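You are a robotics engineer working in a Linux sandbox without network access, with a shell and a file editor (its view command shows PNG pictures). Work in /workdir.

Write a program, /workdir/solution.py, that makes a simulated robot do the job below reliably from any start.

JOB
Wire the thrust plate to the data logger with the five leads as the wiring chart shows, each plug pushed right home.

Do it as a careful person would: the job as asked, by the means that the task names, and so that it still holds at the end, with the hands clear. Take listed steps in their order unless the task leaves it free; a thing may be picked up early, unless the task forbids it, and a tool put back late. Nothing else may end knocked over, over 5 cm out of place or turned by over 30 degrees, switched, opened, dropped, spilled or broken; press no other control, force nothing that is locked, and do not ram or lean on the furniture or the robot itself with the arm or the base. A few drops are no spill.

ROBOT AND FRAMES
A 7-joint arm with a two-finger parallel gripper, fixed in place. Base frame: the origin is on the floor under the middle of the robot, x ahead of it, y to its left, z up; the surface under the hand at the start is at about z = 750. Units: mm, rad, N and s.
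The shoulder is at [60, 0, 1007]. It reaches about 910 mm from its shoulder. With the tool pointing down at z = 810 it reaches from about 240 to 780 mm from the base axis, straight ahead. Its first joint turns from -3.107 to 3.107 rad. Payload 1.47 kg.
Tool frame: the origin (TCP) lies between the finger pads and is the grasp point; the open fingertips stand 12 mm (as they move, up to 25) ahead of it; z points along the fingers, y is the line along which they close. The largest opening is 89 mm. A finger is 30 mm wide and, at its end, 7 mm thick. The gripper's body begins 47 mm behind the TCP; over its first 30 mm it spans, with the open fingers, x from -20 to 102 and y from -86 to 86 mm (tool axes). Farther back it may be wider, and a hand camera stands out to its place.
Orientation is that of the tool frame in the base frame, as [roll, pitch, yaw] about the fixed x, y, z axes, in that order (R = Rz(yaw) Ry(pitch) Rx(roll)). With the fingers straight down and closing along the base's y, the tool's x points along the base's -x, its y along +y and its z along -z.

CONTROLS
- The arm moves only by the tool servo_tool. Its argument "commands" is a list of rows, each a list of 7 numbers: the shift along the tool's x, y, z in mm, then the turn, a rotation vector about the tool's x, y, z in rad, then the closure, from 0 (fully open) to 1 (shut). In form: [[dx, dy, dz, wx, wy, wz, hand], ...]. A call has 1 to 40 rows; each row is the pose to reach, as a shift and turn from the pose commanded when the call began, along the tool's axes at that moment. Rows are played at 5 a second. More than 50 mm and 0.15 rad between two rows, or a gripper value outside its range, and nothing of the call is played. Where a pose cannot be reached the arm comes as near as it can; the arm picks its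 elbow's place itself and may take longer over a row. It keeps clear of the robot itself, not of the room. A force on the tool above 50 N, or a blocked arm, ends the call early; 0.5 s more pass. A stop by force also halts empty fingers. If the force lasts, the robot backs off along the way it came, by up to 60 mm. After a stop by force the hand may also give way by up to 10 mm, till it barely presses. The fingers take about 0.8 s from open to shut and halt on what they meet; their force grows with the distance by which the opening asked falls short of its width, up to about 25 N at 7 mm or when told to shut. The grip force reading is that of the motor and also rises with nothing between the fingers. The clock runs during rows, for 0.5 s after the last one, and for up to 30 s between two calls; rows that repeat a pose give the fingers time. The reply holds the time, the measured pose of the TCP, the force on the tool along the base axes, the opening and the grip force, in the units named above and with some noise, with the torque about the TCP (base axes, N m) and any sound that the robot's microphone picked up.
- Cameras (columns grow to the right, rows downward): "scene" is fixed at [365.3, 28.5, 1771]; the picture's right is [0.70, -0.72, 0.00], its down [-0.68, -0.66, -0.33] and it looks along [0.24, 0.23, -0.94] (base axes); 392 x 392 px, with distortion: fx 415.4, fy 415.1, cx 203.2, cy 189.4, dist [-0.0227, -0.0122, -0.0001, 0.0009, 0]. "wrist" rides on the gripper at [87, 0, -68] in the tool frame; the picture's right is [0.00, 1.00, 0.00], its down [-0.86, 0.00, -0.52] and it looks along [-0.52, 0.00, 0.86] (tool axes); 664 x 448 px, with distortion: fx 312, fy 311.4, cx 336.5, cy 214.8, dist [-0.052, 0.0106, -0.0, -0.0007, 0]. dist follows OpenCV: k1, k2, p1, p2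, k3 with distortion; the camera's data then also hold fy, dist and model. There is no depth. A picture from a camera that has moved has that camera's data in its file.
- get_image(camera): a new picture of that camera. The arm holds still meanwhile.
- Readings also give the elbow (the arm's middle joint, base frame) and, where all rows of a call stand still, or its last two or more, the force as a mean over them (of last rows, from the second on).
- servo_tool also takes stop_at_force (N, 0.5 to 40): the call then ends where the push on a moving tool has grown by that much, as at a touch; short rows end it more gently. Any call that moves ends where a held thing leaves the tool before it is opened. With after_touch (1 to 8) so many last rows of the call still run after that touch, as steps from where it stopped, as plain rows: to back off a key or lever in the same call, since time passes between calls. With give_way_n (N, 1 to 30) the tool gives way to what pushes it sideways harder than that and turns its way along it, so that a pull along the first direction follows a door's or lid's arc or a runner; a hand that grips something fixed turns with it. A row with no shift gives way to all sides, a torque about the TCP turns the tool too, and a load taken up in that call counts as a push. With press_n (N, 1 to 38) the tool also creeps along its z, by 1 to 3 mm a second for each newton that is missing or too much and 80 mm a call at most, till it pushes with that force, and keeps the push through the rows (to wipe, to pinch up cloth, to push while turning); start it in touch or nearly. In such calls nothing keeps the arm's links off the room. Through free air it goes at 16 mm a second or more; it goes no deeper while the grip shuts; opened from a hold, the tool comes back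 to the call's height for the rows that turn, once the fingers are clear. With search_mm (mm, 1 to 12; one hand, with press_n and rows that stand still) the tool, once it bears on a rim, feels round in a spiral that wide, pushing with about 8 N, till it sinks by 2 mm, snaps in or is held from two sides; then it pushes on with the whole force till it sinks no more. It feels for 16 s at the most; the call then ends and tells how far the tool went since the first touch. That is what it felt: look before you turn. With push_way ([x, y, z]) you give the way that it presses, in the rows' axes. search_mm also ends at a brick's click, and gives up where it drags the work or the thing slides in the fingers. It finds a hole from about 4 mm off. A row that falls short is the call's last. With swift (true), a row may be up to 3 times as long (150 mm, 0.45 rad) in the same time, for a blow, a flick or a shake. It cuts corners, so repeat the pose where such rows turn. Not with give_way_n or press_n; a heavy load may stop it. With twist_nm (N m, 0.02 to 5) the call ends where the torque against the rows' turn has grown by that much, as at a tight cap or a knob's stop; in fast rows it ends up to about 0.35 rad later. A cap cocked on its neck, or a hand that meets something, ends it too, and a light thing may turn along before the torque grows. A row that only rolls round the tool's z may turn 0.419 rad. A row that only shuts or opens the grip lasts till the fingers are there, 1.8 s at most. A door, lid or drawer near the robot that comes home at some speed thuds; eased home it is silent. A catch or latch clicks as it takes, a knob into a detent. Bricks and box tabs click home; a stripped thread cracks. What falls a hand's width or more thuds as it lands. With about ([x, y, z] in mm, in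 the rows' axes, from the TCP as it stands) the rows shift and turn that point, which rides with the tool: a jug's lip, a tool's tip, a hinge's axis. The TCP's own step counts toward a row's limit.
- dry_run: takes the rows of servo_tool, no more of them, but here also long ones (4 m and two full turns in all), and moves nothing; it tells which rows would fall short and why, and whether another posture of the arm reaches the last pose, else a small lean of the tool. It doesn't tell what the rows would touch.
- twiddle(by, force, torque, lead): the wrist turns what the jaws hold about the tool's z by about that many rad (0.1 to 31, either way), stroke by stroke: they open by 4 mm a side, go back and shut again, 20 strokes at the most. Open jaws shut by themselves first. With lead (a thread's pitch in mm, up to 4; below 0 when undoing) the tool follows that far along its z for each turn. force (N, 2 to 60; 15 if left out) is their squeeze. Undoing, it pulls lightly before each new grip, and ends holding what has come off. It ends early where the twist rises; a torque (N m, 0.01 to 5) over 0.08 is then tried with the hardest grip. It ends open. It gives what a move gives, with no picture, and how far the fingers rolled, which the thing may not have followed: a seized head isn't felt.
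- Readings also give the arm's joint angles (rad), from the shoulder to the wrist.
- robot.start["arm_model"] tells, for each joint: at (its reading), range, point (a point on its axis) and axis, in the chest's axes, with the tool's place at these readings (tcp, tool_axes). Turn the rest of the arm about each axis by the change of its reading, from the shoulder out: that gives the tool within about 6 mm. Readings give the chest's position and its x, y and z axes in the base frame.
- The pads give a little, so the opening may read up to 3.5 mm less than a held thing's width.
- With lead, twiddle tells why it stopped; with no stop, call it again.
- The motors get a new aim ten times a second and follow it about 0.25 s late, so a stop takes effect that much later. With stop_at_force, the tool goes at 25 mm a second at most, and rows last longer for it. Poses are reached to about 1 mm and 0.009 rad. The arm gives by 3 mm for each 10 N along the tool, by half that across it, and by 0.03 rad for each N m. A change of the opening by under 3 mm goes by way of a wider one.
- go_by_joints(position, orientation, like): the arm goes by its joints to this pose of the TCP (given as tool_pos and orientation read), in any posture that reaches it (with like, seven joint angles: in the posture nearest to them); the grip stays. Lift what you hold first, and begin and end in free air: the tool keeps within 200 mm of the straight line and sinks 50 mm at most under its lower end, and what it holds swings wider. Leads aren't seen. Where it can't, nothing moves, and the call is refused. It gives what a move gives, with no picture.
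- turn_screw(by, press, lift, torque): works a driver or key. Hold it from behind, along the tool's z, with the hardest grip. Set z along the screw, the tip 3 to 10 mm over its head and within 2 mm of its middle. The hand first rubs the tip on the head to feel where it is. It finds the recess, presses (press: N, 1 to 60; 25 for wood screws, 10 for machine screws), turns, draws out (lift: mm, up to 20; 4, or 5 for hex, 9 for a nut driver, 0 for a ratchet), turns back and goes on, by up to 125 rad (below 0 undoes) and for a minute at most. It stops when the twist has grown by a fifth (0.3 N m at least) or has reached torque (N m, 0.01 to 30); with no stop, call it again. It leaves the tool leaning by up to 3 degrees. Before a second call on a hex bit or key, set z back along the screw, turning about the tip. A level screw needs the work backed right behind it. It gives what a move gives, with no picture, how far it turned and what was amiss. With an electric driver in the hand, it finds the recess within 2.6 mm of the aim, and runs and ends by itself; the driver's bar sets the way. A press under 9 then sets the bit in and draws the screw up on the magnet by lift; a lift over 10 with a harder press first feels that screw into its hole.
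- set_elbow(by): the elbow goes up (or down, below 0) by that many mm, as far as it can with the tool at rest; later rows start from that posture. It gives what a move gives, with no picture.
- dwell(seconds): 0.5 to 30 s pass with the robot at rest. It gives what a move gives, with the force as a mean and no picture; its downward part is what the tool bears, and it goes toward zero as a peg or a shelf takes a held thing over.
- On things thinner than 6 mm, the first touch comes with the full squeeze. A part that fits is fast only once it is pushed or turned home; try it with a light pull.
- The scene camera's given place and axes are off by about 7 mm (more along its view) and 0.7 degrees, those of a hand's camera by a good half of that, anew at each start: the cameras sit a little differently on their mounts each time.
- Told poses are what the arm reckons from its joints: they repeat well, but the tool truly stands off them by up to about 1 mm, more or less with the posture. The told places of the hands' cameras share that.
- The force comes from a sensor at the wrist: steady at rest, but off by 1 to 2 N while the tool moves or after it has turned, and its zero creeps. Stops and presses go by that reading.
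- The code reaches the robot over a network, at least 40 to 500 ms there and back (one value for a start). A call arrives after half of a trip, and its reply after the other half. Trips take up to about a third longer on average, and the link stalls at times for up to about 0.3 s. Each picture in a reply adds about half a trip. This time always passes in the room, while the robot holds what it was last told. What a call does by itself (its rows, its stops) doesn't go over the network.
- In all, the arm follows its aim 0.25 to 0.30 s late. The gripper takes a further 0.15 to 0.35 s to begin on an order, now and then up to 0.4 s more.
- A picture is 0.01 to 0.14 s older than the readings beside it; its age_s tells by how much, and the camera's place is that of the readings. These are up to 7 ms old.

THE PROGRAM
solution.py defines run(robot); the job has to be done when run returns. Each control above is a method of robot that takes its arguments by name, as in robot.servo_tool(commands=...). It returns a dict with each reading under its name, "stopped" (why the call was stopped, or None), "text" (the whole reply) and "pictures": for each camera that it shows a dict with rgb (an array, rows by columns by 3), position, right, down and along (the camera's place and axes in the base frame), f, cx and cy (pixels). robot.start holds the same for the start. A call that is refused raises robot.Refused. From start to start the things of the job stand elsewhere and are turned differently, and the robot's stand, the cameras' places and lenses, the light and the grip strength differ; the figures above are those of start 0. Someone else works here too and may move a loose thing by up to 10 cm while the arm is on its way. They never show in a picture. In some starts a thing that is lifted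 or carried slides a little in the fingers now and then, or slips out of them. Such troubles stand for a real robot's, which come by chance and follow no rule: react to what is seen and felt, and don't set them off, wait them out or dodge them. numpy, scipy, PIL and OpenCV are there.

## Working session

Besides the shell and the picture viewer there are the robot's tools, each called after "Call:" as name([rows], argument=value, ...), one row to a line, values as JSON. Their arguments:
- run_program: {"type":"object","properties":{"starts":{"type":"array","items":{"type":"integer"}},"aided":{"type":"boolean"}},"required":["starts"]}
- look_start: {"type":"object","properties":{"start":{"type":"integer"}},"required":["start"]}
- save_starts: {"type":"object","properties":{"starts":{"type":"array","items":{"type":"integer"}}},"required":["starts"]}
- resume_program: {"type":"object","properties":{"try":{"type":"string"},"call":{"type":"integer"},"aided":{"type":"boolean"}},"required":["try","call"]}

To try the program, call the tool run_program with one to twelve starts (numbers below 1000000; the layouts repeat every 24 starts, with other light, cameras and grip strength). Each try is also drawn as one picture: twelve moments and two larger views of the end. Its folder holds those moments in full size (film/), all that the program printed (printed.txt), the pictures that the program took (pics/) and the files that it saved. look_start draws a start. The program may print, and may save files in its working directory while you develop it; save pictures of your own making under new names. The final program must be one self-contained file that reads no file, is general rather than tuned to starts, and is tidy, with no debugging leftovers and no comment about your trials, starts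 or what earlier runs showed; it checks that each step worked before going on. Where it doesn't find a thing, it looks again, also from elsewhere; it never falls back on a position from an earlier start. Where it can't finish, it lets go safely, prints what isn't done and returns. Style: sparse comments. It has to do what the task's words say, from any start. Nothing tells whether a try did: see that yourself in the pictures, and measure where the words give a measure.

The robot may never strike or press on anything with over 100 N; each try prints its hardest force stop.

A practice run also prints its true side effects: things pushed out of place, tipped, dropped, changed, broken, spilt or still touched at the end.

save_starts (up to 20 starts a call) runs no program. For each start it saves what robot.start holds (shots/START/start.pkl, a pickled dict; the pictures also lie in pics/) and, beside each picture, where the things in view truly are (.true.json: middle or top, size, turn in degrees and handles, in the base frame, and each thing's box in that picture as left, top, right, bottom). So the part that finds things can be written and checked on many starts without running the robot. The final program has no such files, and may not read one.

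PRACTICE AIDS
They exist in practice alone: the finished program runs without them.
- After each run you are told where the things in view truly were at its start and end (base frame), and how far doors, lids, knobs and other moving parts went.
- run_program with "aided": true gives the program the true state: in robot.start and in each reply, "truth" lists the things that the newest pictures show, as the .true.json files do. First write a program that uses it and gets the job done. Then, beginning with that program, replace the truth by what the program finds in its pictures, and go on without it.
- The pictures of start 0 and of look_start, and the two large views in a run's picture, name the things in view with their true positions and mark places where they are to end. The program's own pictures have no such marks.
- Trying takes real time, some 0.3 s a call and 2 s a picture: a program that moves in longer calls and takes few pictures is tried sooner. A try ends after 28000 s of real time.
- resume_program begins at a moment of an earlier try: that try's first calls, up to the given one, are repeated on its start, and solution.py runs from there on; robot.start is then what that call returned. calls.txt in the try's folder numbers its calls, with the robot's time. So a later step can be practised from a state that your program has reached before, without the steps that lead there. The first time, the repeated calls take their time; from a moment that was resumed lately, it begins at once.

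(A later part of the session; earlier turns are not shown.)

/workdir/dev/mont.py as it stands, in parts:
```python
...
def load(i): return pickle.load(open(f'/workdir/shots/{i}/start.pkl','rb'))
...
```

View /workdir/view/scene0.png

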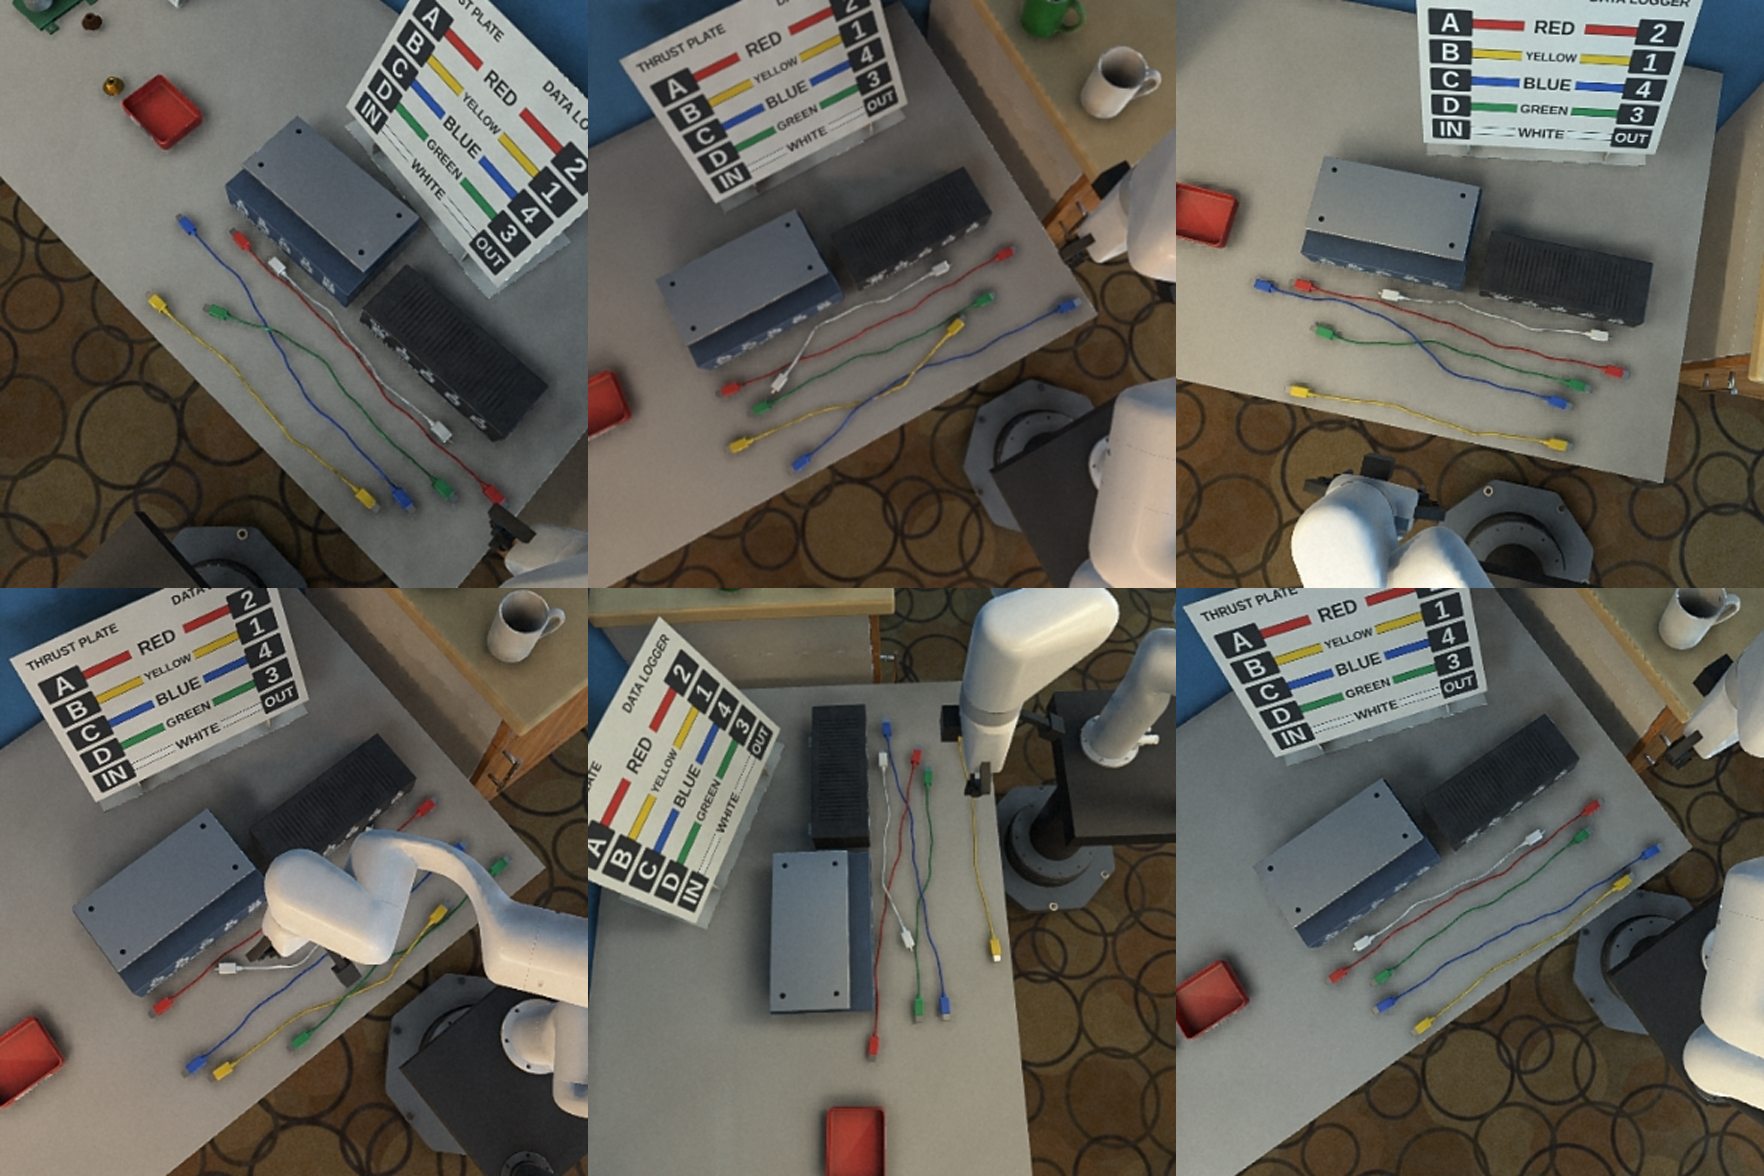

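View /workdir/view/wrist0.png

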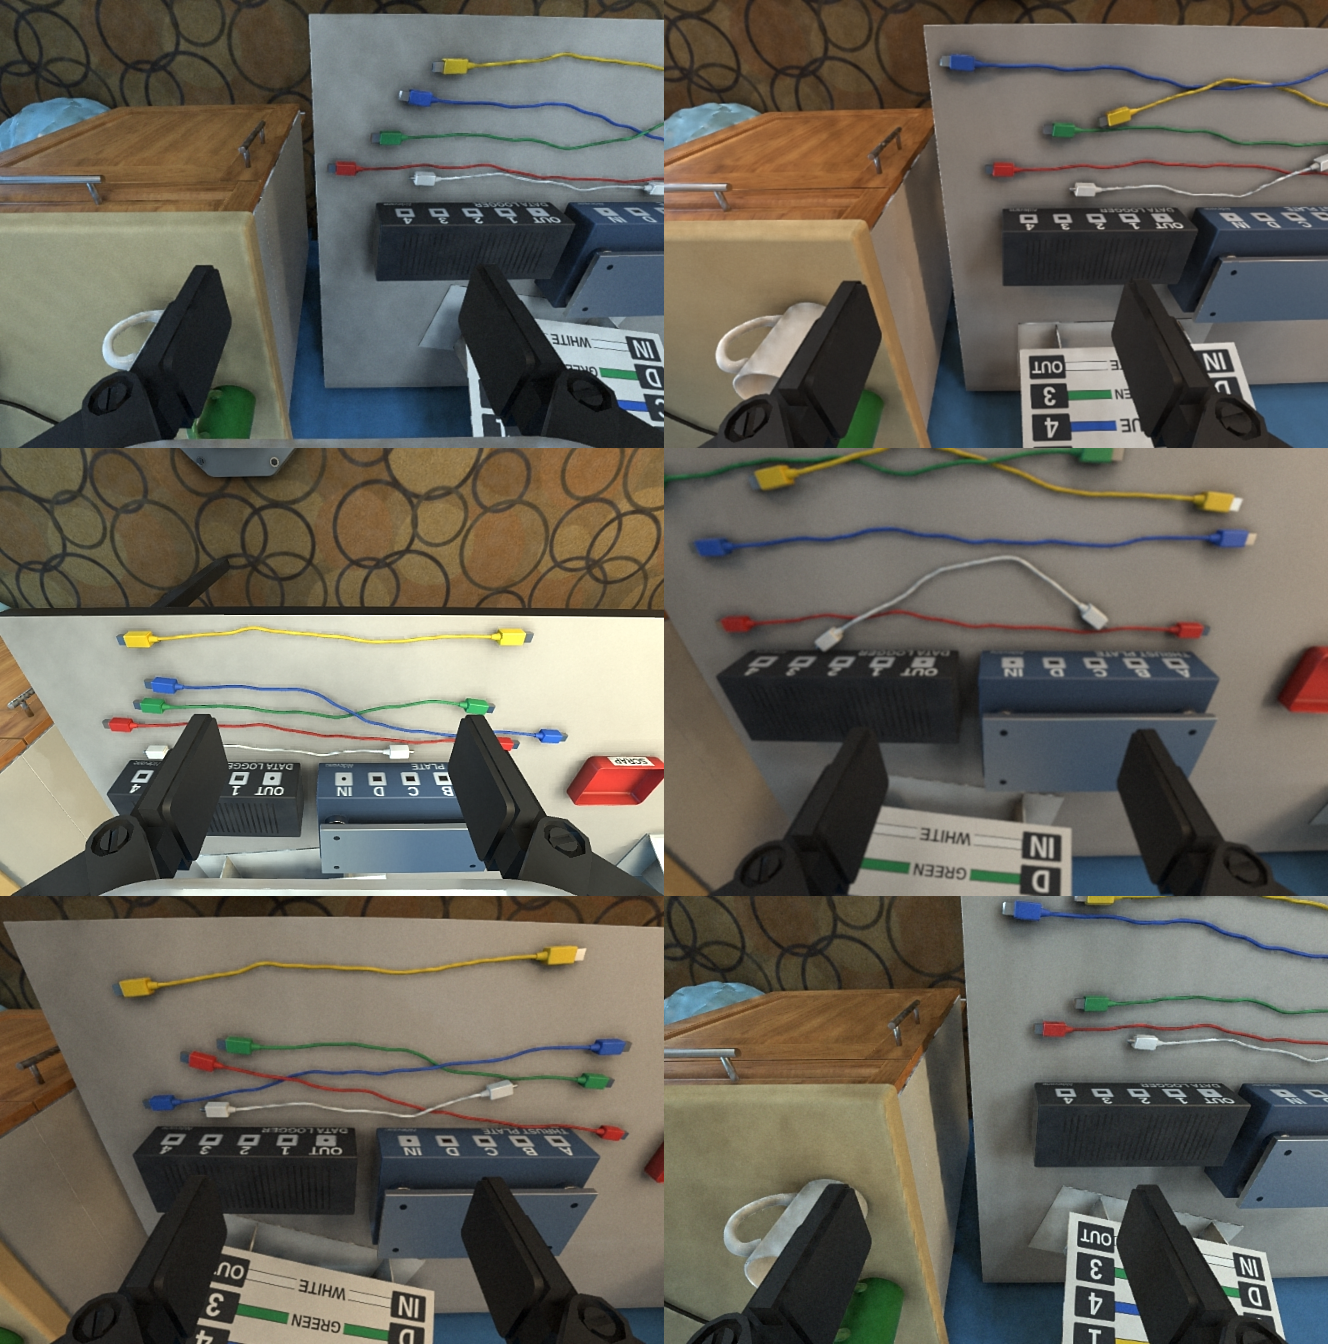

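View /workdir/view/scene1.png

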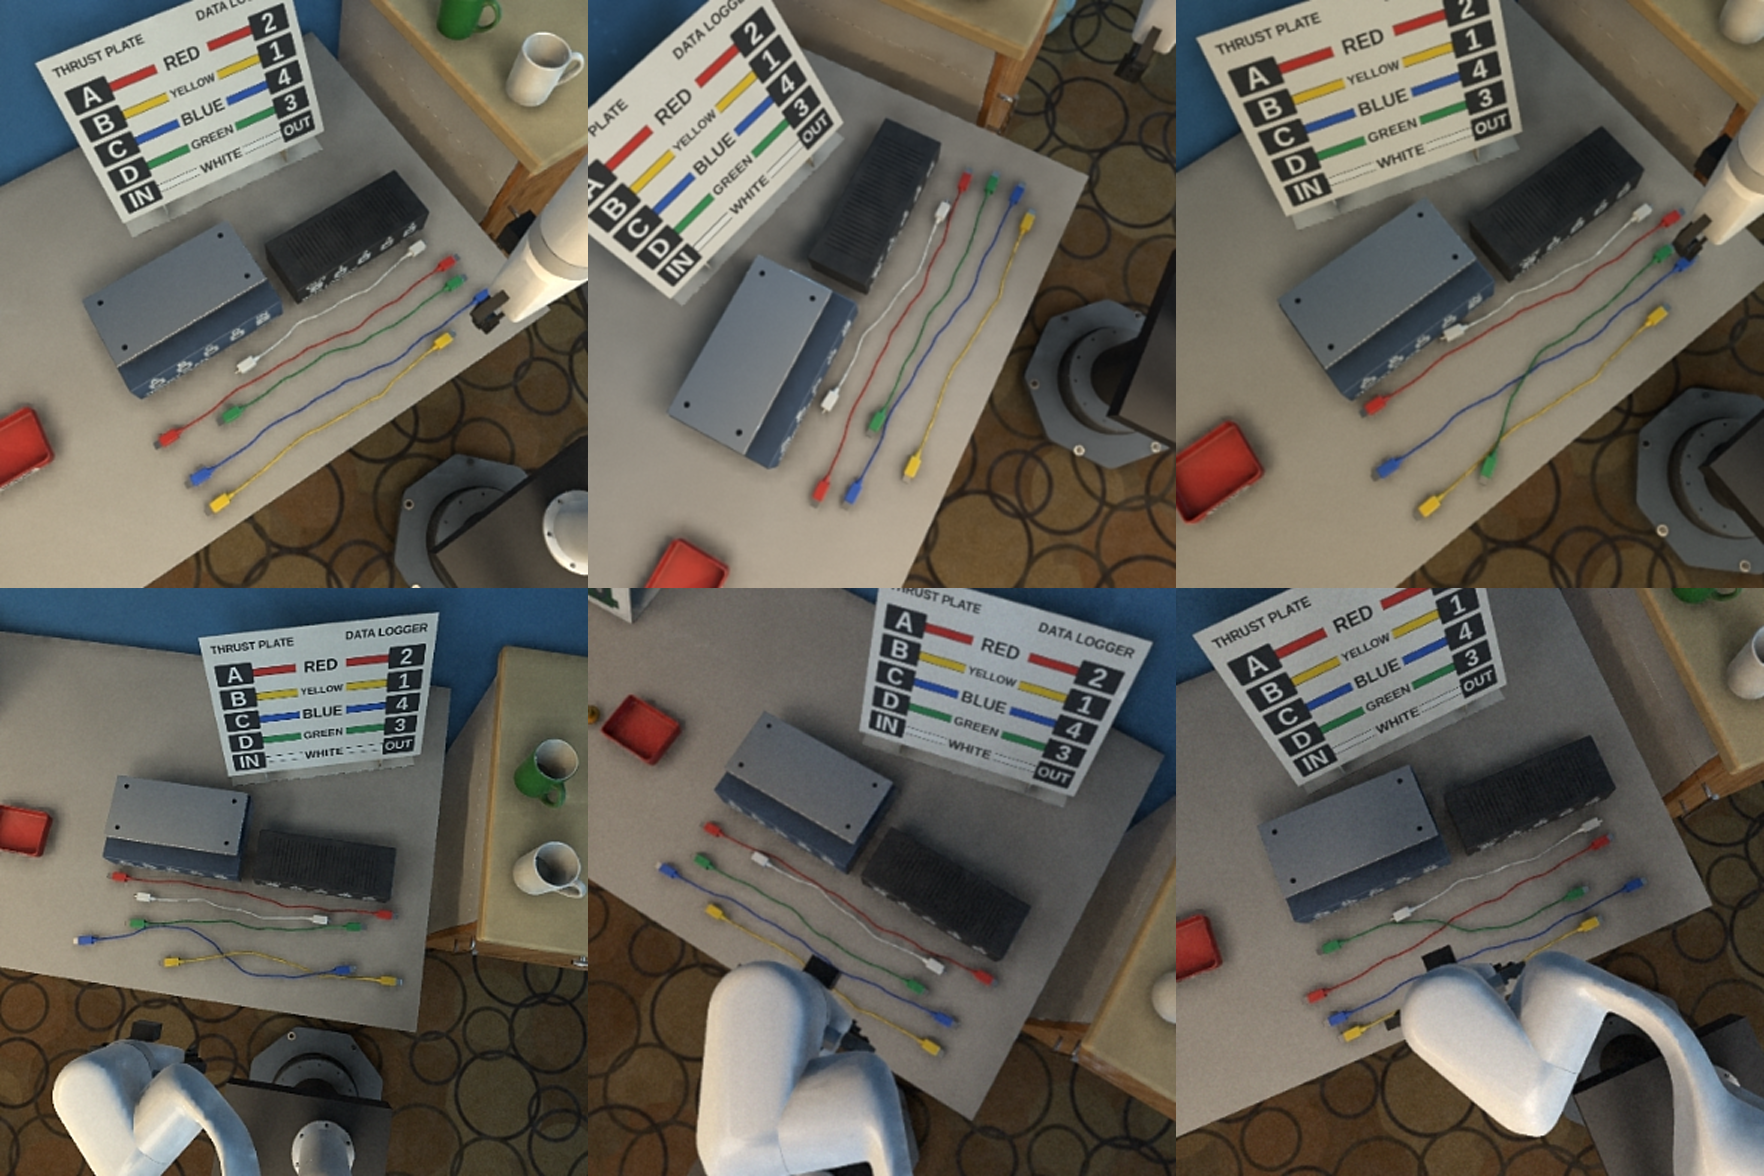

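View /workdir/view/scene2.png

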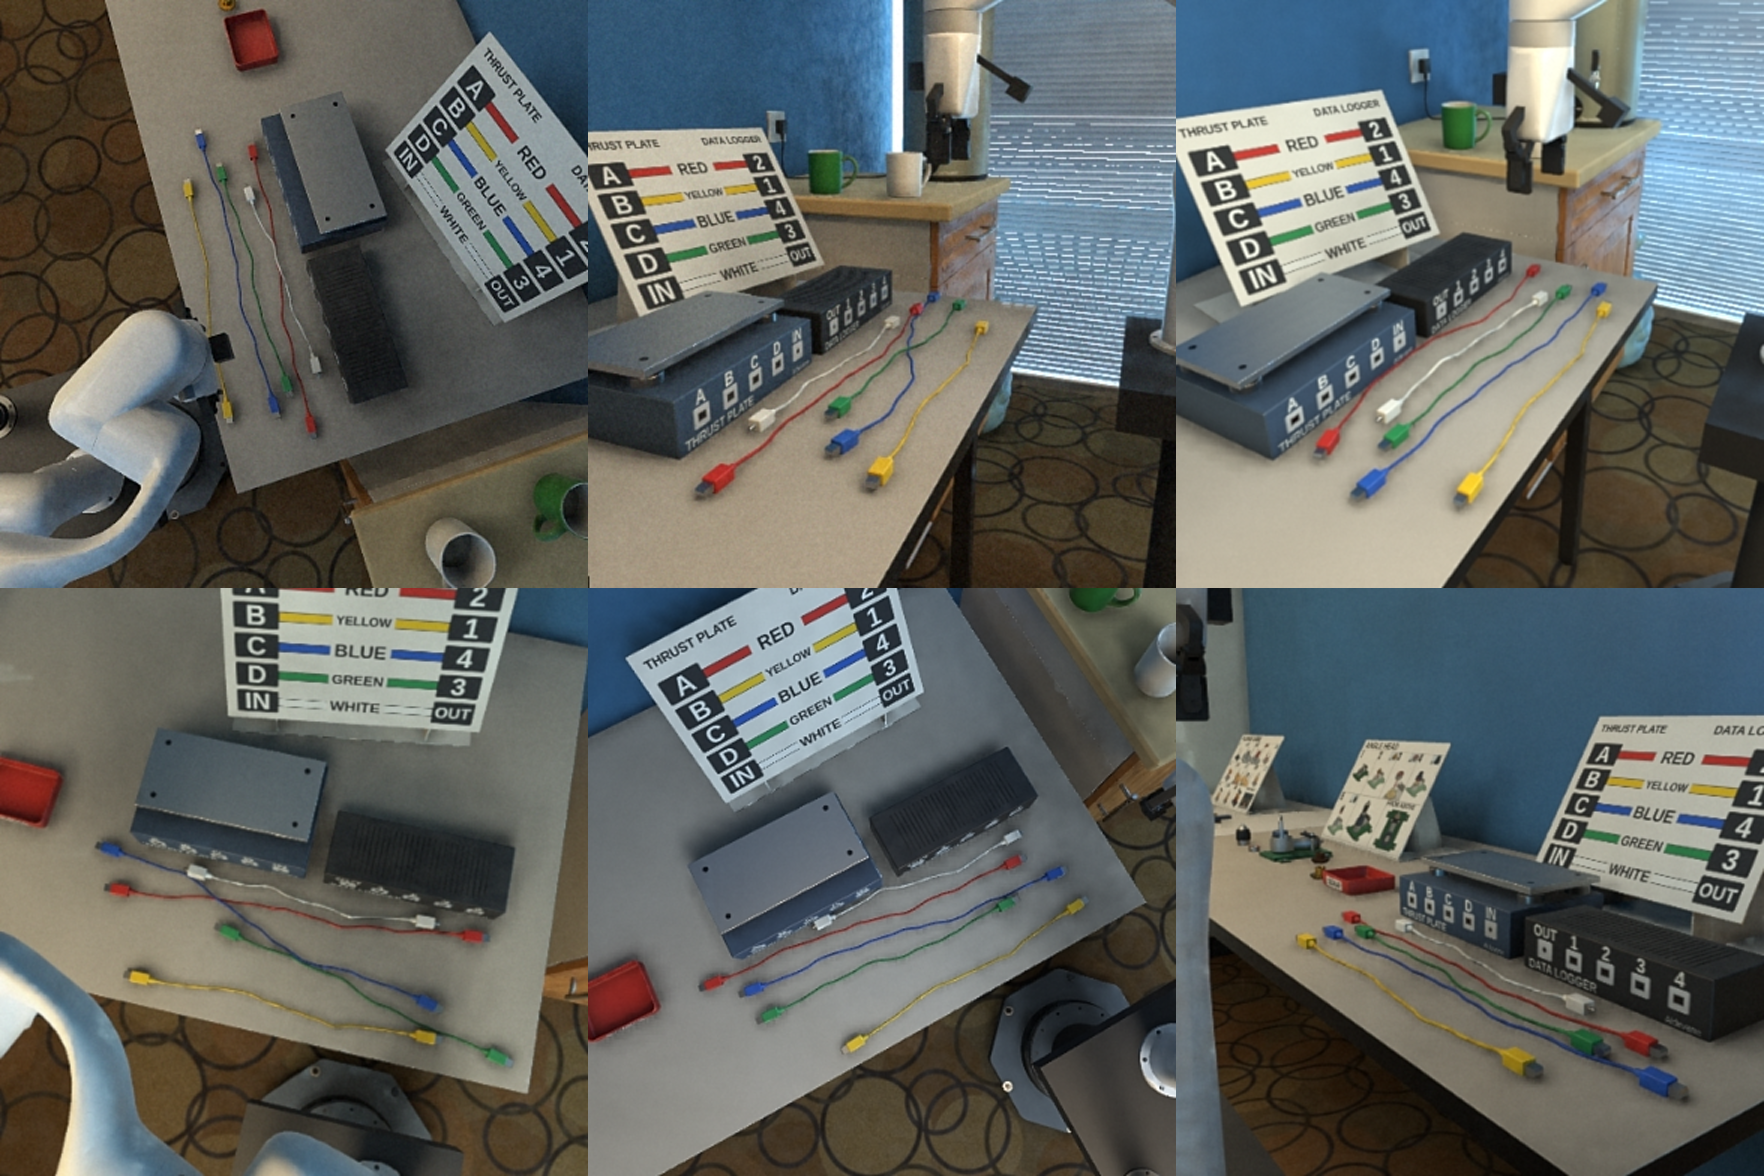

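View /workdir/view/scene3.png

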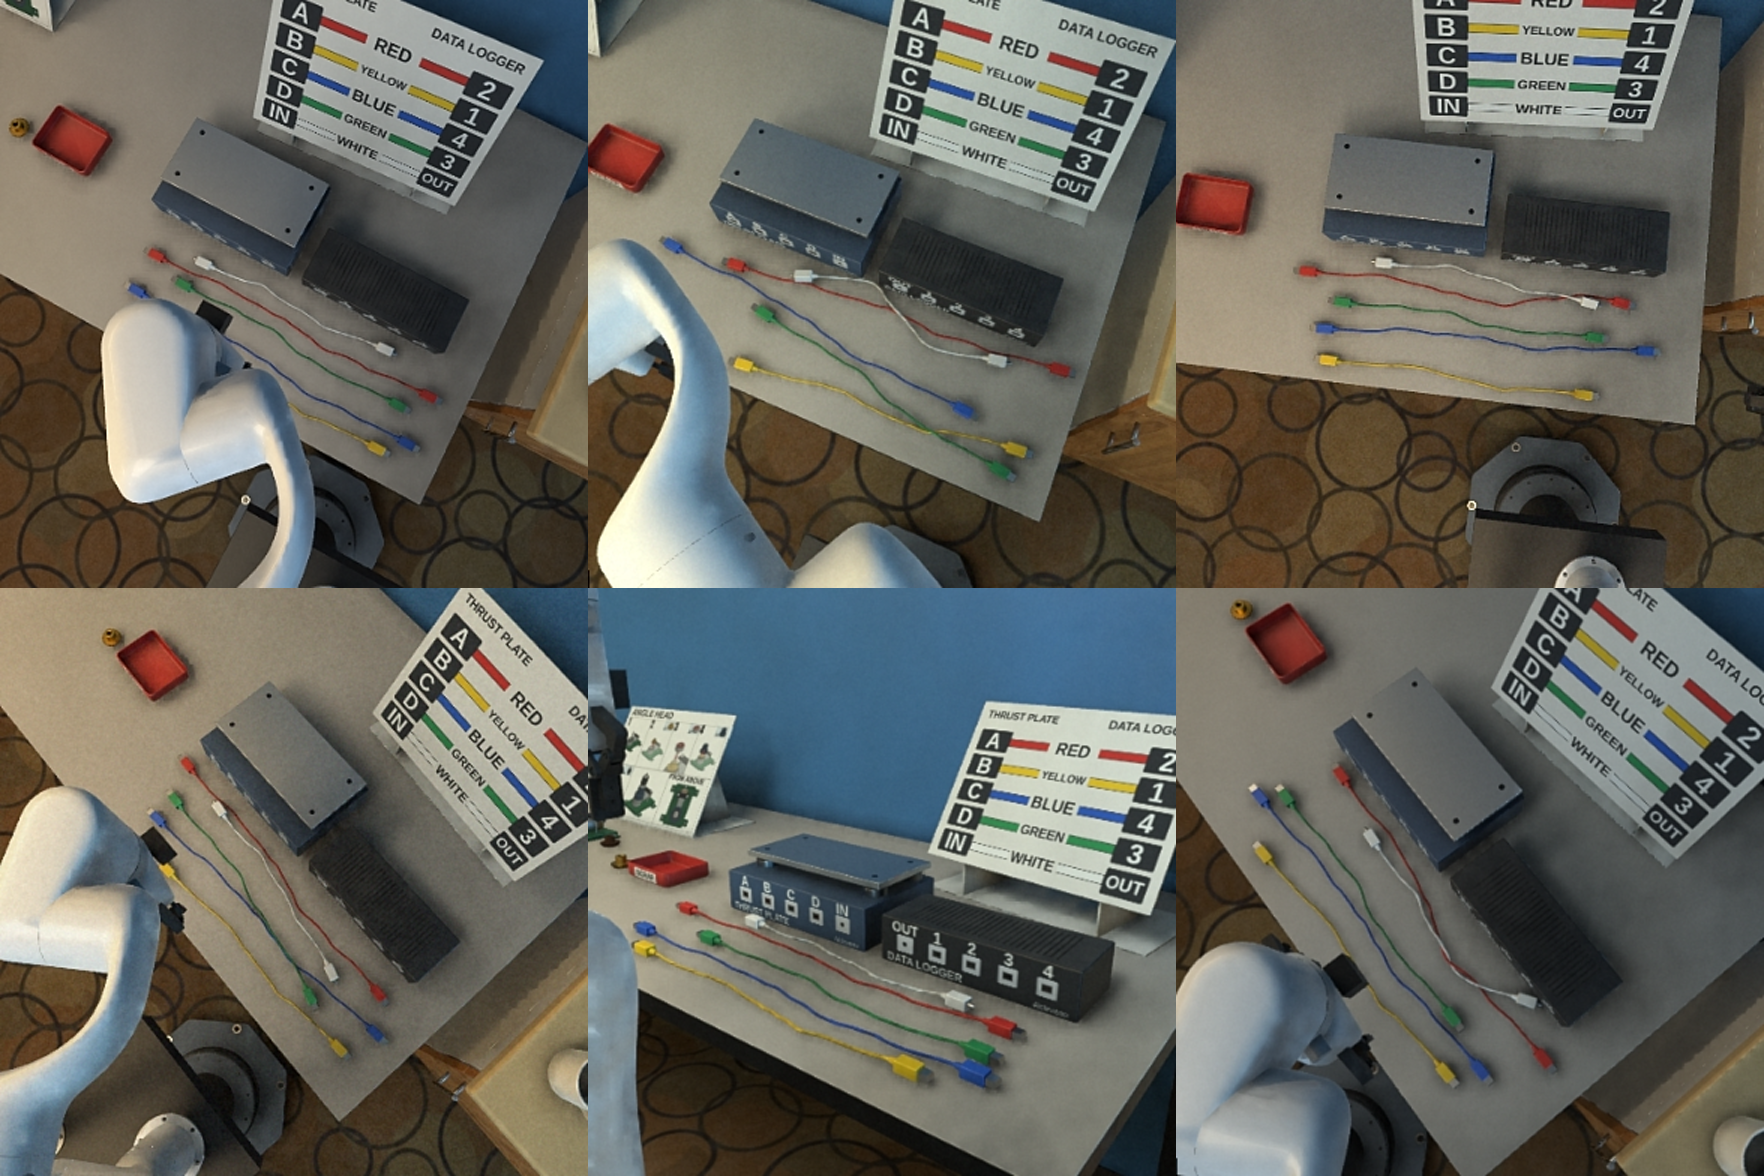

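```bash
cd /workdir && cat > dev/stats.py <<'E'
import json,pickle,numpy as np
for i in range(40):
    s=pickle.load(open(f'shots/{i}/start.pkl','rb'))
    th={}
    for c in ('scene','wrist'):
        for t in json.load(open(f'shots/{i}/pics/000_{c}.true.json'))['things']:
            th[(t['name'],tuple(t['centre']))]=t
    print(i,s['tool_pos'],s['orientation'],s['chest position'],np.round(s['chest axes'][0],3),s['pictures']['wrist']['f'],s['pictures']['wrist']['rgb'].shape)
    if i<26:
      for col in ('white','red','green','blue','yellow'):
        print('    ',col,[(tuple(int(v) for v in t['centre']),int(t['yaw']),t['tilt']) for (n,_),t in th.items() if n==col+' plug'], end='')
      print()
      print('    ',[(n,c) for n,c in th if 'plug' not in n and 'lead' not in n])
E
python3 dev/stats.py
```

```text
0 [474.3, -175.3, 1118.4] [-3.142, 0.0, 3.138] [0.1, -0.1, 1007.0] [ 1. -0.  0.] 312.0 (448, 664, 3)
     white [((604, 342, 757), 177, 90), ((587, -44, 757), -2, 90)]     red [((594, 423, 757), 175, 90), ((570, -165, 757), -2, 90)]     green [((475, 355, 758), -157, 89), ((523, -103, 757), 0, 90)]     blue [((547, 513, 757), 176, 90), ((469, -68, 757), -8, 90)]     yellow [((415, 441, 757), -178, 90), ((430, -28, 757), 2, 90)]
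     [('mug', (690.0, -370.0, 972.0))]
1 [418.5, -17.8, 1124.2] [3.138, 0.0, 3.14] [-0.0, 0.0, 1007.2] [ 1. -0.  0.] 312.0 (448, 664, 3)
     white [((499, 485, 758), -154, 88), ((546, 114, 757), -2, 90)]     red [((532, 575, 757), 172, 90), ((511, -14, 757), -2, 90)]     green [((473, 538, 757), 177, 90), ((452, 70, 757), -3, 90)]     blue [((350, 518, 757), -170, 90), ((365, -65, 757), -6, 90)]     yellow [((432, 603, 757), 174, 90), ((434, 144, 757), 17, 90)]
     [('mug', (640.0, -270.0, 972.0))]
2 [314.0, 285.6, 1027.7] [3.142, 0.0, 3.14] [0.0, -0.1, 1006.9] [ 1. -0.  0.] 312.0 (448, 664, 3)
     white [((600, 382, 757), -179, 90), ((605, -3, 757), 1, 90)]     red [((585, 544, 757), 176, 90), ((546, -43, 757), -4, 90)]     green [((509, 485, 757), 172, 90), ((509, 18, 757), -5, 90)]     blue [((569, 617, 757), 174, 90), ((472, 47, 757), -7, 90)]     yellow [((397, 503, 757), -180, 90), ((401, 34, 757), 0, 90)]
     []
3 [418.8, 231.5, 1050.5] [-3.141, 0.0, 3.14] [-0.0, 0.2, 1007.0] [ 1. -0.  0.] 312.0 (448, 664, 3)
     white [((480, 347, 757), -37, 90), ((513, 5, 757), -146, 90)]     red [((498, 475, 757), 179, 90), ((491, -113, 757), 1, 90)]     green [((307, 325, 758), 179, 90), ((326, -143, 757), 1, 90)]     blue [((384, 489, 757), -179, 90), ((395, -100, 757), 1, 90)]     yellow [((348, 458, 757), 176, 90), ((328, -3, 758), 9, 88)]
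     []
4 [417.3, 200.1, 1056.9] [3.141, 0.0, -3.141] [-0.0, -0.0, 1007.1] [ 1. -0.  0.] 312.0 (448, 664, 3)
     white [((517, 414, 757), -162, 90), ((550, 35, 757), 0, 90)]     red [((587, 606, 757), 171, 90), ((479, 27, 757), -16, 90)]     green [((502, 542, 757), 176, 90), ((458, 77, 757), -6, 90)]     blue [((455, 541, 757), -177, 90), ((540, -41, 757), 4, 90)]     yellow [((353, 438, 757), -175, 90), ((390, -30, 757), 5, 90)]
     []
5 [412.3, -16.2, 1111.9] [3.141, 0.0, 3.141] [0.1, 0.1, 1006.8] [ 1. -0.  0.] 312.0 (448, 664, 3)
     white [((490, 569, 757), 177, 90), ((467, 184, 757), -3, 90)]     red [((467, 643, 757), 178, 90), ((449, 55, 757), -2, 90)]     green [((416, 575, 757), 180, 90), ((415, 106, 757), 0, 90)]     blue [((370, 600, 757), 174, 90), ((312, 14, 757), -6, 90)]     yellow [((297, 563, 757), 180, 90), ((297, 94, 757), 0, 90)]
     [('mug', (590.0, -220.0, 972.0))]
6 [391.3, 20.1, 1102.3] [3.14, 0.001, 3.14] [-0.1, 0.1, 1007.0] [1. 0. 0.] 312.0 (448, 664, 3)
     white [((585, 310, 757), -177, 90), ((604, -75, 757), 3, 90)]     red [((549, 484, 757), 180, 90), ((548, -105, 757), 0, 90)]     green [((525, 377, 757), 178, 90), ((509, -91, 757), -2, 90)]     blue [((466, 470, 757), 179, 90), ((460, -119, 757), -1, 90)]     yellow [((414, 464, 757), -178, 90), ((433, -5, 757), 2, 90)]
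     []
7 [420.9, -162.5, 1102.6] [-3.142, 0.0, 3.142] [0.3, -0.1, 1007.0] [ 1. -0.  0.] 312.0 (448, 664, 3)
     white [((605, 411, 757), 175, 90), ((582, 27, 757), 1, 90)]     red [((551, 544, 757), -178, 90), ((571, -45, 757), 3, 90)]     green [((520, 408, 757), 176, 90), ((524, -61, 757), 2, 90)]     blue [((504, 525, 757), 177, 90), ((476, -64, 757), -3, 90)]     yellow [((437, 446, 757), -180, 90), ((438, -23, 757), 0, 90)]
     [('mug', (690.0, -320.0, 972.0))]
8 [411.3, 107.5, 1053.4] [-3.14, 0.0, 3.14] [0.2, -0.0, 1007.2] [ 1. -0.  0.] 312.0 (448, 664, 3)
     white [((571, 399, 757), 168, 90), ((540, 15, 757), -1, 90)]     red [((553, 568, 757), 175, 90), ((500, -19, 757), -5, 90)]     green [((370, 486, 758), -150, 89), ((461, 37, 757), 0, 90)]     blue [((464, 608, 757), 176, 90), ((426, 20, 757), -4, 90)]     yellow [((381, 590, 757), -179, 90), ((388, 121, 757), 1, 90)]
     [('mug', (640.0, -270.0, 972.0))]
9 [256.8, 292.9, 1021.0] [-3.141, 0.0, 3.14] [-0.1, 0.0, 1007.0] [ 1. -0.  0.] 312.0 (448, 664, 3)
     white [((518, 458, 757), -179, 90), ((526, 73, 757), 1, 90)]     red [((554, 522, 757), -180, 90), ((557, -67, 757), 0, 90)]     green [((459, 462, 757), -172, 90), ((521, -3, 757), 8, 90)]     blue [((407, 566, 757), -167, 90), ((427, 8, 758), 15, 88)]     yellow [((390, 372, 757), -167, 90), ((419, -90, 757), 2, 90)]
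     []
10 [367.6, 135.7, 1119.0] [-3.141, 0.0, -3.141] [-0.2, 0.1, 1007.2] [ 1. -0.  0.] 312.0 (448, 664, 3)
     white [((523, 414, 757), -180, 90), ((519, 29, 757), -1, 90)]     red [((525, 528, 757), -176, 90), ((547, -60, 757), 2, 90)]     green [((462, 508, 757), -179, 90), ((469, 39, 757), 1, 90)]     blue [((414, 555, 757), -177, 90), ((445, -33, 757), 3, 90)]     yellow [((395, 432, 757), 180, 90), ((393, -37, 757), 0, 90)]
     []
11 [428.8, 317.9, 1059.5] [-3.142, 0.0, -3.14] [-0.0, -0.0, 1007.0] [1. 0. 0.] 312.0 (448, 664, 3)
     white [((580, 375, 757), -177, 90), ((597, -10, 757), 2, 90)]     red [((504, 571, 757), -179, 90), ((560, -15, 757), 4, 90)]     green [((575, 516, 757), 179, 90), ((490, 67, 757), 1, 90)]     blue [((453, 551, 757), -179, 90), ((463, -38, 757), 1, 90)]     yellow [((419, 536, 757), -179, 90), ((430, 67, 757), 1, 90)]
     []
12 [372.5, 120.8, 1028.6] [3.141, 0.0, 3.14] [-0.1, 0.1, 1007.0] [ 1. -0.  0.] 312.0 (448, 664, 3)
     white [((515, 464, 757), -180, 90), ((540, 78, 757), -1, 90)]     red [((549, 557, 757), 175, 90), ((496, -30, 757), -5, 90)]     green [((471, 528, 757), 179, 90), ((474, 59, 757), 0, 90)]     blue [((448, 617, 757), 179, 90), ((439, 28, 757), -1, 90)]     yellow [((394, 512, 757), 175, 90), ((350, 45, 757), -5, 90)]
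     []
13 [410.1, 213.3, 1048.4] [3.141, 0.0, 3.14] [-0.1, -0.0, 1007.0] [ 1. -0.  0.] 312.0 (448, 664, 3)
     white [((545, 496, 757), 178, 90), ((534, 111, 757), -2, 90)]     red [((518, 616, 757), 178, 90), ((519, 28, 760), 3, 91)]     green [((477, 433, 757), 177, 90), ((456, -33, 757), -3, 90)]     blue [((435, 507, 757), 168, 90), ((516, -68, 757), 0, 90)]     yellow [((377, 547, 757), -179, 90), ((386, 78, 757), 1, 90)]
     []
14 [408.6, 217.4, 1035.2] [-3.142, 0.0, 3.141] [-0.1, -0.1, 1007.0] [ 1. -0.  0.] 312.0 (448, 664, 3)
     white [((517, 409, 758), 105, 90), ((482, 25, 758), -109, 90)]     red [((544, 494, 757), -164, 90), ((545, -84, 757), 2, 90)]     green [((480, 445, 757), 177, 90), ((458, -23, 757), -3, 90)]     blue [((456, 522, 757), 175, 90), ((406, -64, 757), -5, 90)]     yellow [((359, 476, 757), -178, 90), ((371, 7, 757), 2, 90)]
     []
15 [263.5, 462.7, 1114.5] [-3.141, 0.0, 3.14] [0.0, -0.1, 1007.0] [ 1. -0.  0.] 312.0 (448, 664, 3)
     white [((503, 382, 759), 177, 91), ((504, -3, 757), 3, 90)]     red [((446, 502, 757), -177, 90), ((497, -85, 757), 5, 90)]     green [((417, 307, 757), 168, 90), ((316, -152, 757), -14, 90)]     blue [((510, 537, 757), 174, 90), ((375, -31, 757), -14, 90)]     yellow [((314, 431, 757), -179, 90), ((323, -37, 757), 1, 90)]
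     []
16 [452.2, -97.3, 1044.6] [3.141, 0.002, 3.142] [0.0, 0.0, 1007.0] [ 1. -0.  0.] 312.0 (448, 664, 3)
     white [((573, 433, 757), 178, 90), ((547, 50, 757), -1, 90)]     red [((569, 657, 757), 174, 90), ((504, 71, 757), -6, 90)]     green [((471, 591, 757), 177, 90), ((443, 123, 757), -3, 90)]     blue [((525, 599, 757), 173, 90), ((449, 15, 757), -7, 90)]     yellow [((357, 482, 757), -177, 90), ((379, 14, 757), 3, 90)]
     [('mug', (640.0, -270.0, 972.0))]
17 [184.9, 325.9, 1078.3] [3.141, 0.0, -3.141] [0.2, -0.0, 1006.9] [1. 0. 0.] 312.0 (448, 664, 3)
     white [((542, 511, 757), 179, 90), ((538, 126, 757), -1, 90)]     red [((499, 604, 757), -178, 90), ((516, 16, 757), 2, 90)]     green [((478, 519, 757), 180, 90), ((475, 50, 757), 0, 90)]     blue [((438, 544, 757), -177, 90), ((469, -44, 757), 3, 90)]     yellow [((388, 527, 757), -179, 90), ((396, 58, 757), 1, 90)]
     []
18 [397.0, 356.2, 1093.2] [-3.14, -0.002, -3.141] [0.0, 0.0, 1007.0] [1. 0. 0.] 312.0 (448, 664, 3)
     white [((529, 511, 757), -178, 90), ((545, 126, 757), 2, 90)]     red [((498, 602, 757), -179, 90), ((506, 13, 757), 1, 90)]     green [((473, 526, 757), 179, 90), ((464, 57, 757), -1, 90)]     blue [((421, 600, 757), 179, 90), ((410, 12, 757), -1, 90)]     yellow [((377, 525, 757), 180, 90), ((376, 56, 757), 0, 90)]
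     []
19 [288.1, 424.6, 1121.8] [-3.142, 0.0, -3.141] [-0.1, -0.2, 1007.1] [ 1. -0.  0.] 312.0 (448, 664, 3)
     white [((544, 401, 760), -157, 92), ((534, 38, 757), 11, 90)]     red [((516, 521, 757), -176, 90), ((561, -66, 757), 4, 90)]     green [((455, 433, 757), 169, 90), ((369, -28, 757), -9, 90)]     blue [((505, 644, 757), 173, 90), ((435, 59, 757), -7, 90)]     yellow [((362, 424, 757), -174, 90), ((409, -41, 757), 4, 90)]
     []
20 [438.3, -148.6, 1089.4] [-3.141, 0.0, 3.14] [0.0, -0.0, 1007.2] [ 1. -0.  0.] 312.0 (448, 664, 3)
     white [((600, 438, 757), -180, 90), ((571, 54, 759), -10, 90)]     red [((568, 577, 757), -179, 90), ((577, -7, 757), -8, 90)]     green [((519, 504, 757), 179, 90), ((508, 36, 757), -1, 90)]     blue [((467, 531, 757), -177, 90), ((495, -58, 757), 3, 90)]     yellow [((411, 515, 757), 179, 90), ((404, 46, 757), -1, 90)]
     [('mug', (690.0, -320.0, 972.0))]
21 [362.6, 286.4, 1081.3] [3.142, 0.0, 3.14] [-0.0, 0.1, 1007.1] [ 1. -0.  0.] 312.0 (448, 664, 3)
     white [((529, 430, 757), 175, 90), ((486, 47, 757), -15, 90)]     red [((540, 548, 757), 179, 90), ((525, -40, 757), -4, 90)]     green [((474, 504, 757), 177, 90), ((426, 38, 758), -16, 88)]     blue [((423, 497, 757), -175, 90), ((474, -89, 757), 5, 90)]     yellow [((375, 403, 757), -176, 90), ((406, -65, 757), 4, 90)]
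     []
22 [271.9, 312.7, 1028.0] [3.141, -0.001, 3.142] [-0.1, 0.1, 1007.0] [ 1. -0.  0.] 312.0 (448, 664, 3)
     white [((605, 453, 757), 177, 90), ((584, 68, 757), -3, 90)]     red [((575, 583, 757), 179, 90), ((562, -6, 757), -1, 90)]     green [((520, 459, 757), 178, 90), ((504, -9, 757), -2, 90)]     blue [((482, 563, 757), 179, 90), ((467, -26, 757), -1, 90)]     yellow [((439, 502, 757), 179, 90), ((434, 33, 757), -1, 90)]
     []
23 [369.7, 128.9, 1088.8] [-3.141, -0.002, 3.142] [-0.1, -0.1, 1007.1] [ 1. -0.  0.] 312.0 (448, 664, 3)
     white [((528, 372, 757), 176, 90), ((564, 3, 758), 34, 87)]     red [((553, 499, 757), 177, 90), ((528, -83, 757), 1, 90)]     green [((456, 524, 757), 180, 90), ((455, 55, 757), 0, 90)]     blue [((421, 553, 757), -178, 90), ((441, -35, 757), 2, 90)]     yellow [((369, 463, 757), -177, 90), ((396, -5, 757), 3, 90)]
     []
24 [374.6, 115.3, 1098.0] [3.141, 0.0, 3.14] [-0.0, 0.0, 1007.1] [ 1. -0.  0.] 312.0 (448, 664, 3)
     white [((604, 342, 757), 177, 90), ((587, -44, 757), -2, 90)]     red [((594, 423, 757), 175, 90), ((570, -165, 757), -2, 90)]     green [((475, 355, 758), -157, 89), ((523, -103, 757), 0, 90)]     blue [((547, 513, 757), 176, 90), ((469, -68, 757), -8, 90)]     yellow [((415, 441, 757), -178, 90), ((430, -28, 757), 2, 90)]
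     []
25 [454.5, 86.1, 1034.1] [-3.142, 0.0, -3.142] [-0.0, -0.1, 1007.1] [ 1. -0.  0.] 312.0 (448, 664, 3)
     white [((499, 485, 758), -154, 88), ((546, 114, 757), -2, 90)]     red [((532, 575, 757), 172, 90), ((511, -14, 757), -2, 90)]     green [((473, 538, 757), 177, 90), ((452, 70, 757), -3, 90)]     blue [((350, 518, 757), -170, 90), ((365, -65, 757), -6, 90)]     yellow [((432, 603, 757), 174, 90), ((434, 144, 757), 17, 90)]
     [('mug', (640.0, -270.0, 972.0))]
26 [449.5, 288.5, 1015.0] [3.139, -0.002, 3.14] [0.1, 0.1, 1007.1] [ 1. -0.  0.] 312.0 (448, 664, 3)
27 [295.3, 397.2, 1093.8] [-3.142, 0.0, 3.141] [-0.0, 0.1, 1007.1] [ 1. -0.  0.] 312.0 (448, 664, 3)
28 [387.5, 284.9, 1057.8] [-3.14, 0.0, -3.142] [-0.0, 0.0, 1007.0] [ 1. -0.  0.] 312.0 (448, 664, 3)
29 [248.9, 399.5, 1111.8] [3.141, -0.002, 3.137] [0.1, -0.0, 1006.9] [ 1. -0.  0.] 312.0 (448, 664, 3)
30 [223.6, 316.4, 1026.4] [-3.142, 0.0, -3.142] [-0.1, 0.0, 1007.1] [ 1. -0.  0.] 312.0 (448, 664, 3)
31 [369.7, 329.6, 1025.7] [-3.141, 0.0, 3.139] [-0.0, -0.0, 1006.9] [ 1. -0.  0.] 312.0 (448, 664, 3)
32 [411.4, 340.3, 1058.4] [3.141, 0.0, 3.14] [0.2, -0.0, 1007.0] [1. 0. 0.] 312.0 (448, 664, 3)
33 [393.2, -33.6, 1067.9] [3.141, -0.002, 3.14] [0.3, -0.1, 1007.2] [ 1. -0.  0.] 312.0 (448, 664, 3)
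34 [405.4, 86.5, 1063.4] [-3.134, 0.001, -3.14] [0.0, -0.0, 1006.8] [ 1. -0.  0.] 312.0 (448, 664, 3)
35 [204.5, 441.9, 1052.5] [3.141, 0.0, 3.142] [-0.0, -0.1, 1006.9] [ 1. -0.  0.] 312.0 (448, 664, 3)
36 [132.8, 369.0, 1036.0] [-3.14, -0.004, -3.14] [-0.2, -0.0, 1006.8] [ 1. -0.  0.] 312.0 (448, 664, 3)
37 [365.8, 138.5, 1111.6] [-3.14, 0.0, -3.142] [-0.2, 0.2, 1007.1] [ 1. -0.  0.] 312.0 (448, 664, 3)
38 [298.4, 370.7, 1048.7] [-3.142, 0.0, 3.14] [-0.1, 0.2, 1007.0] [ 1. -0.  0.] 312.0 (448, 664, 3)
39 [388.0, 51.0, 1066.3] [3.141, 0.002, 3.141] [0.0, -0.0, 1007.0] [ 1. -0.  0.] 312.0 (448, 664, 3)
```

```bash
cd /workdir && cat > dev/base.py <<'E'
import numpy as np, cv2, pickle
from scipy.spatial.transform import Rotation as Rot

def rpy(o): return Rot.from_euler('xyz', o).as_matrix()
DOWN = np.diag([-1., 1., -1.])
def tool_R(yaw=0., pitch=0., roll=0.):
    return Rot.from_euler('z', yaw).as_matrix() @ Rot.from_euler('y', pitch).as_matrix() @ Rot.from_euler('x', roll).as_matrix() @ DOWN

class Arm:
    def __init__(s, robot):
        s.r = robot; s.last = robot.start
        s.p = np.array(s.last['tool_pos'], float); s.R = rpy(s.last['orientation'])
        s.g = 0.
        s.log = []
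    def go(s, p=None, R=None, g=None, step=40., hold=1, **kw):
        p = s.p if p is None else np.array(p, float); R = s.R if R is None else R
        g = s.g if g is None else g
        d = s.R.T @ (p - s.p); w = Rot.from_matrix(s.R.T @ R).as_rotvec()
        n = max(1, int(np.ceil(max(np.linalg.norm(d) / step, np.linalg.norm(w) / .13))))
        rows = [[*(d * k / n), *(w * k / n), g] for k in range(1, n + 1)]
        rows += [rows[-1]] * hold
        s.last = s.r.servo_tool(commands=[[float(v) for v in r] for r in rows], **kw)
        s.p, s.R, s.g = p, R, g
        if s.last['stopped']:
            s.p = np.array(s.last['tool_pos'], float); s.R = rpy(s.last['orientation'])
        return s.last
    def look(s, cam='wrist'):
        r = s.r.get_image(camera=cam)
        s.log.append(r)
        return r
E
cat dev/base.py > solution.py; cat >> solution.py <<'E'

def run(robot):
    a = Arm(robot)
    r = a.go([450, 200, 1100], tool_R())
    print(r['text']); print(r.keys(), r['pictures'].keys())
    r = a.look(); print(r['text']); print(r.keys())
    for y in (50, 330):
        for (x, z, pit) in ((560, 900, 0), (600, 850, 0), (520, 850, -0.7)):
            r = a.go([x, y, z], tool_R(0, pit)); print(r['text'])
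            a.look()
        a.go([520, y, 950], tool_R())
    for p in ([440, 440, 800], [440, -30, 800], [590, -44, 850]):
        a.go([p[0], p[1], 900], tool_R())
        a.go(p, tool_R()); a.look()
        r = a.go(g=0.8, hold=5); print(r['text']); a.look()
        a.go([p[0], p[1], 900], g=0)
    pickle.dump(a.log, open('log.pkl', 'wb'))
E
```

```text
(no output)
```

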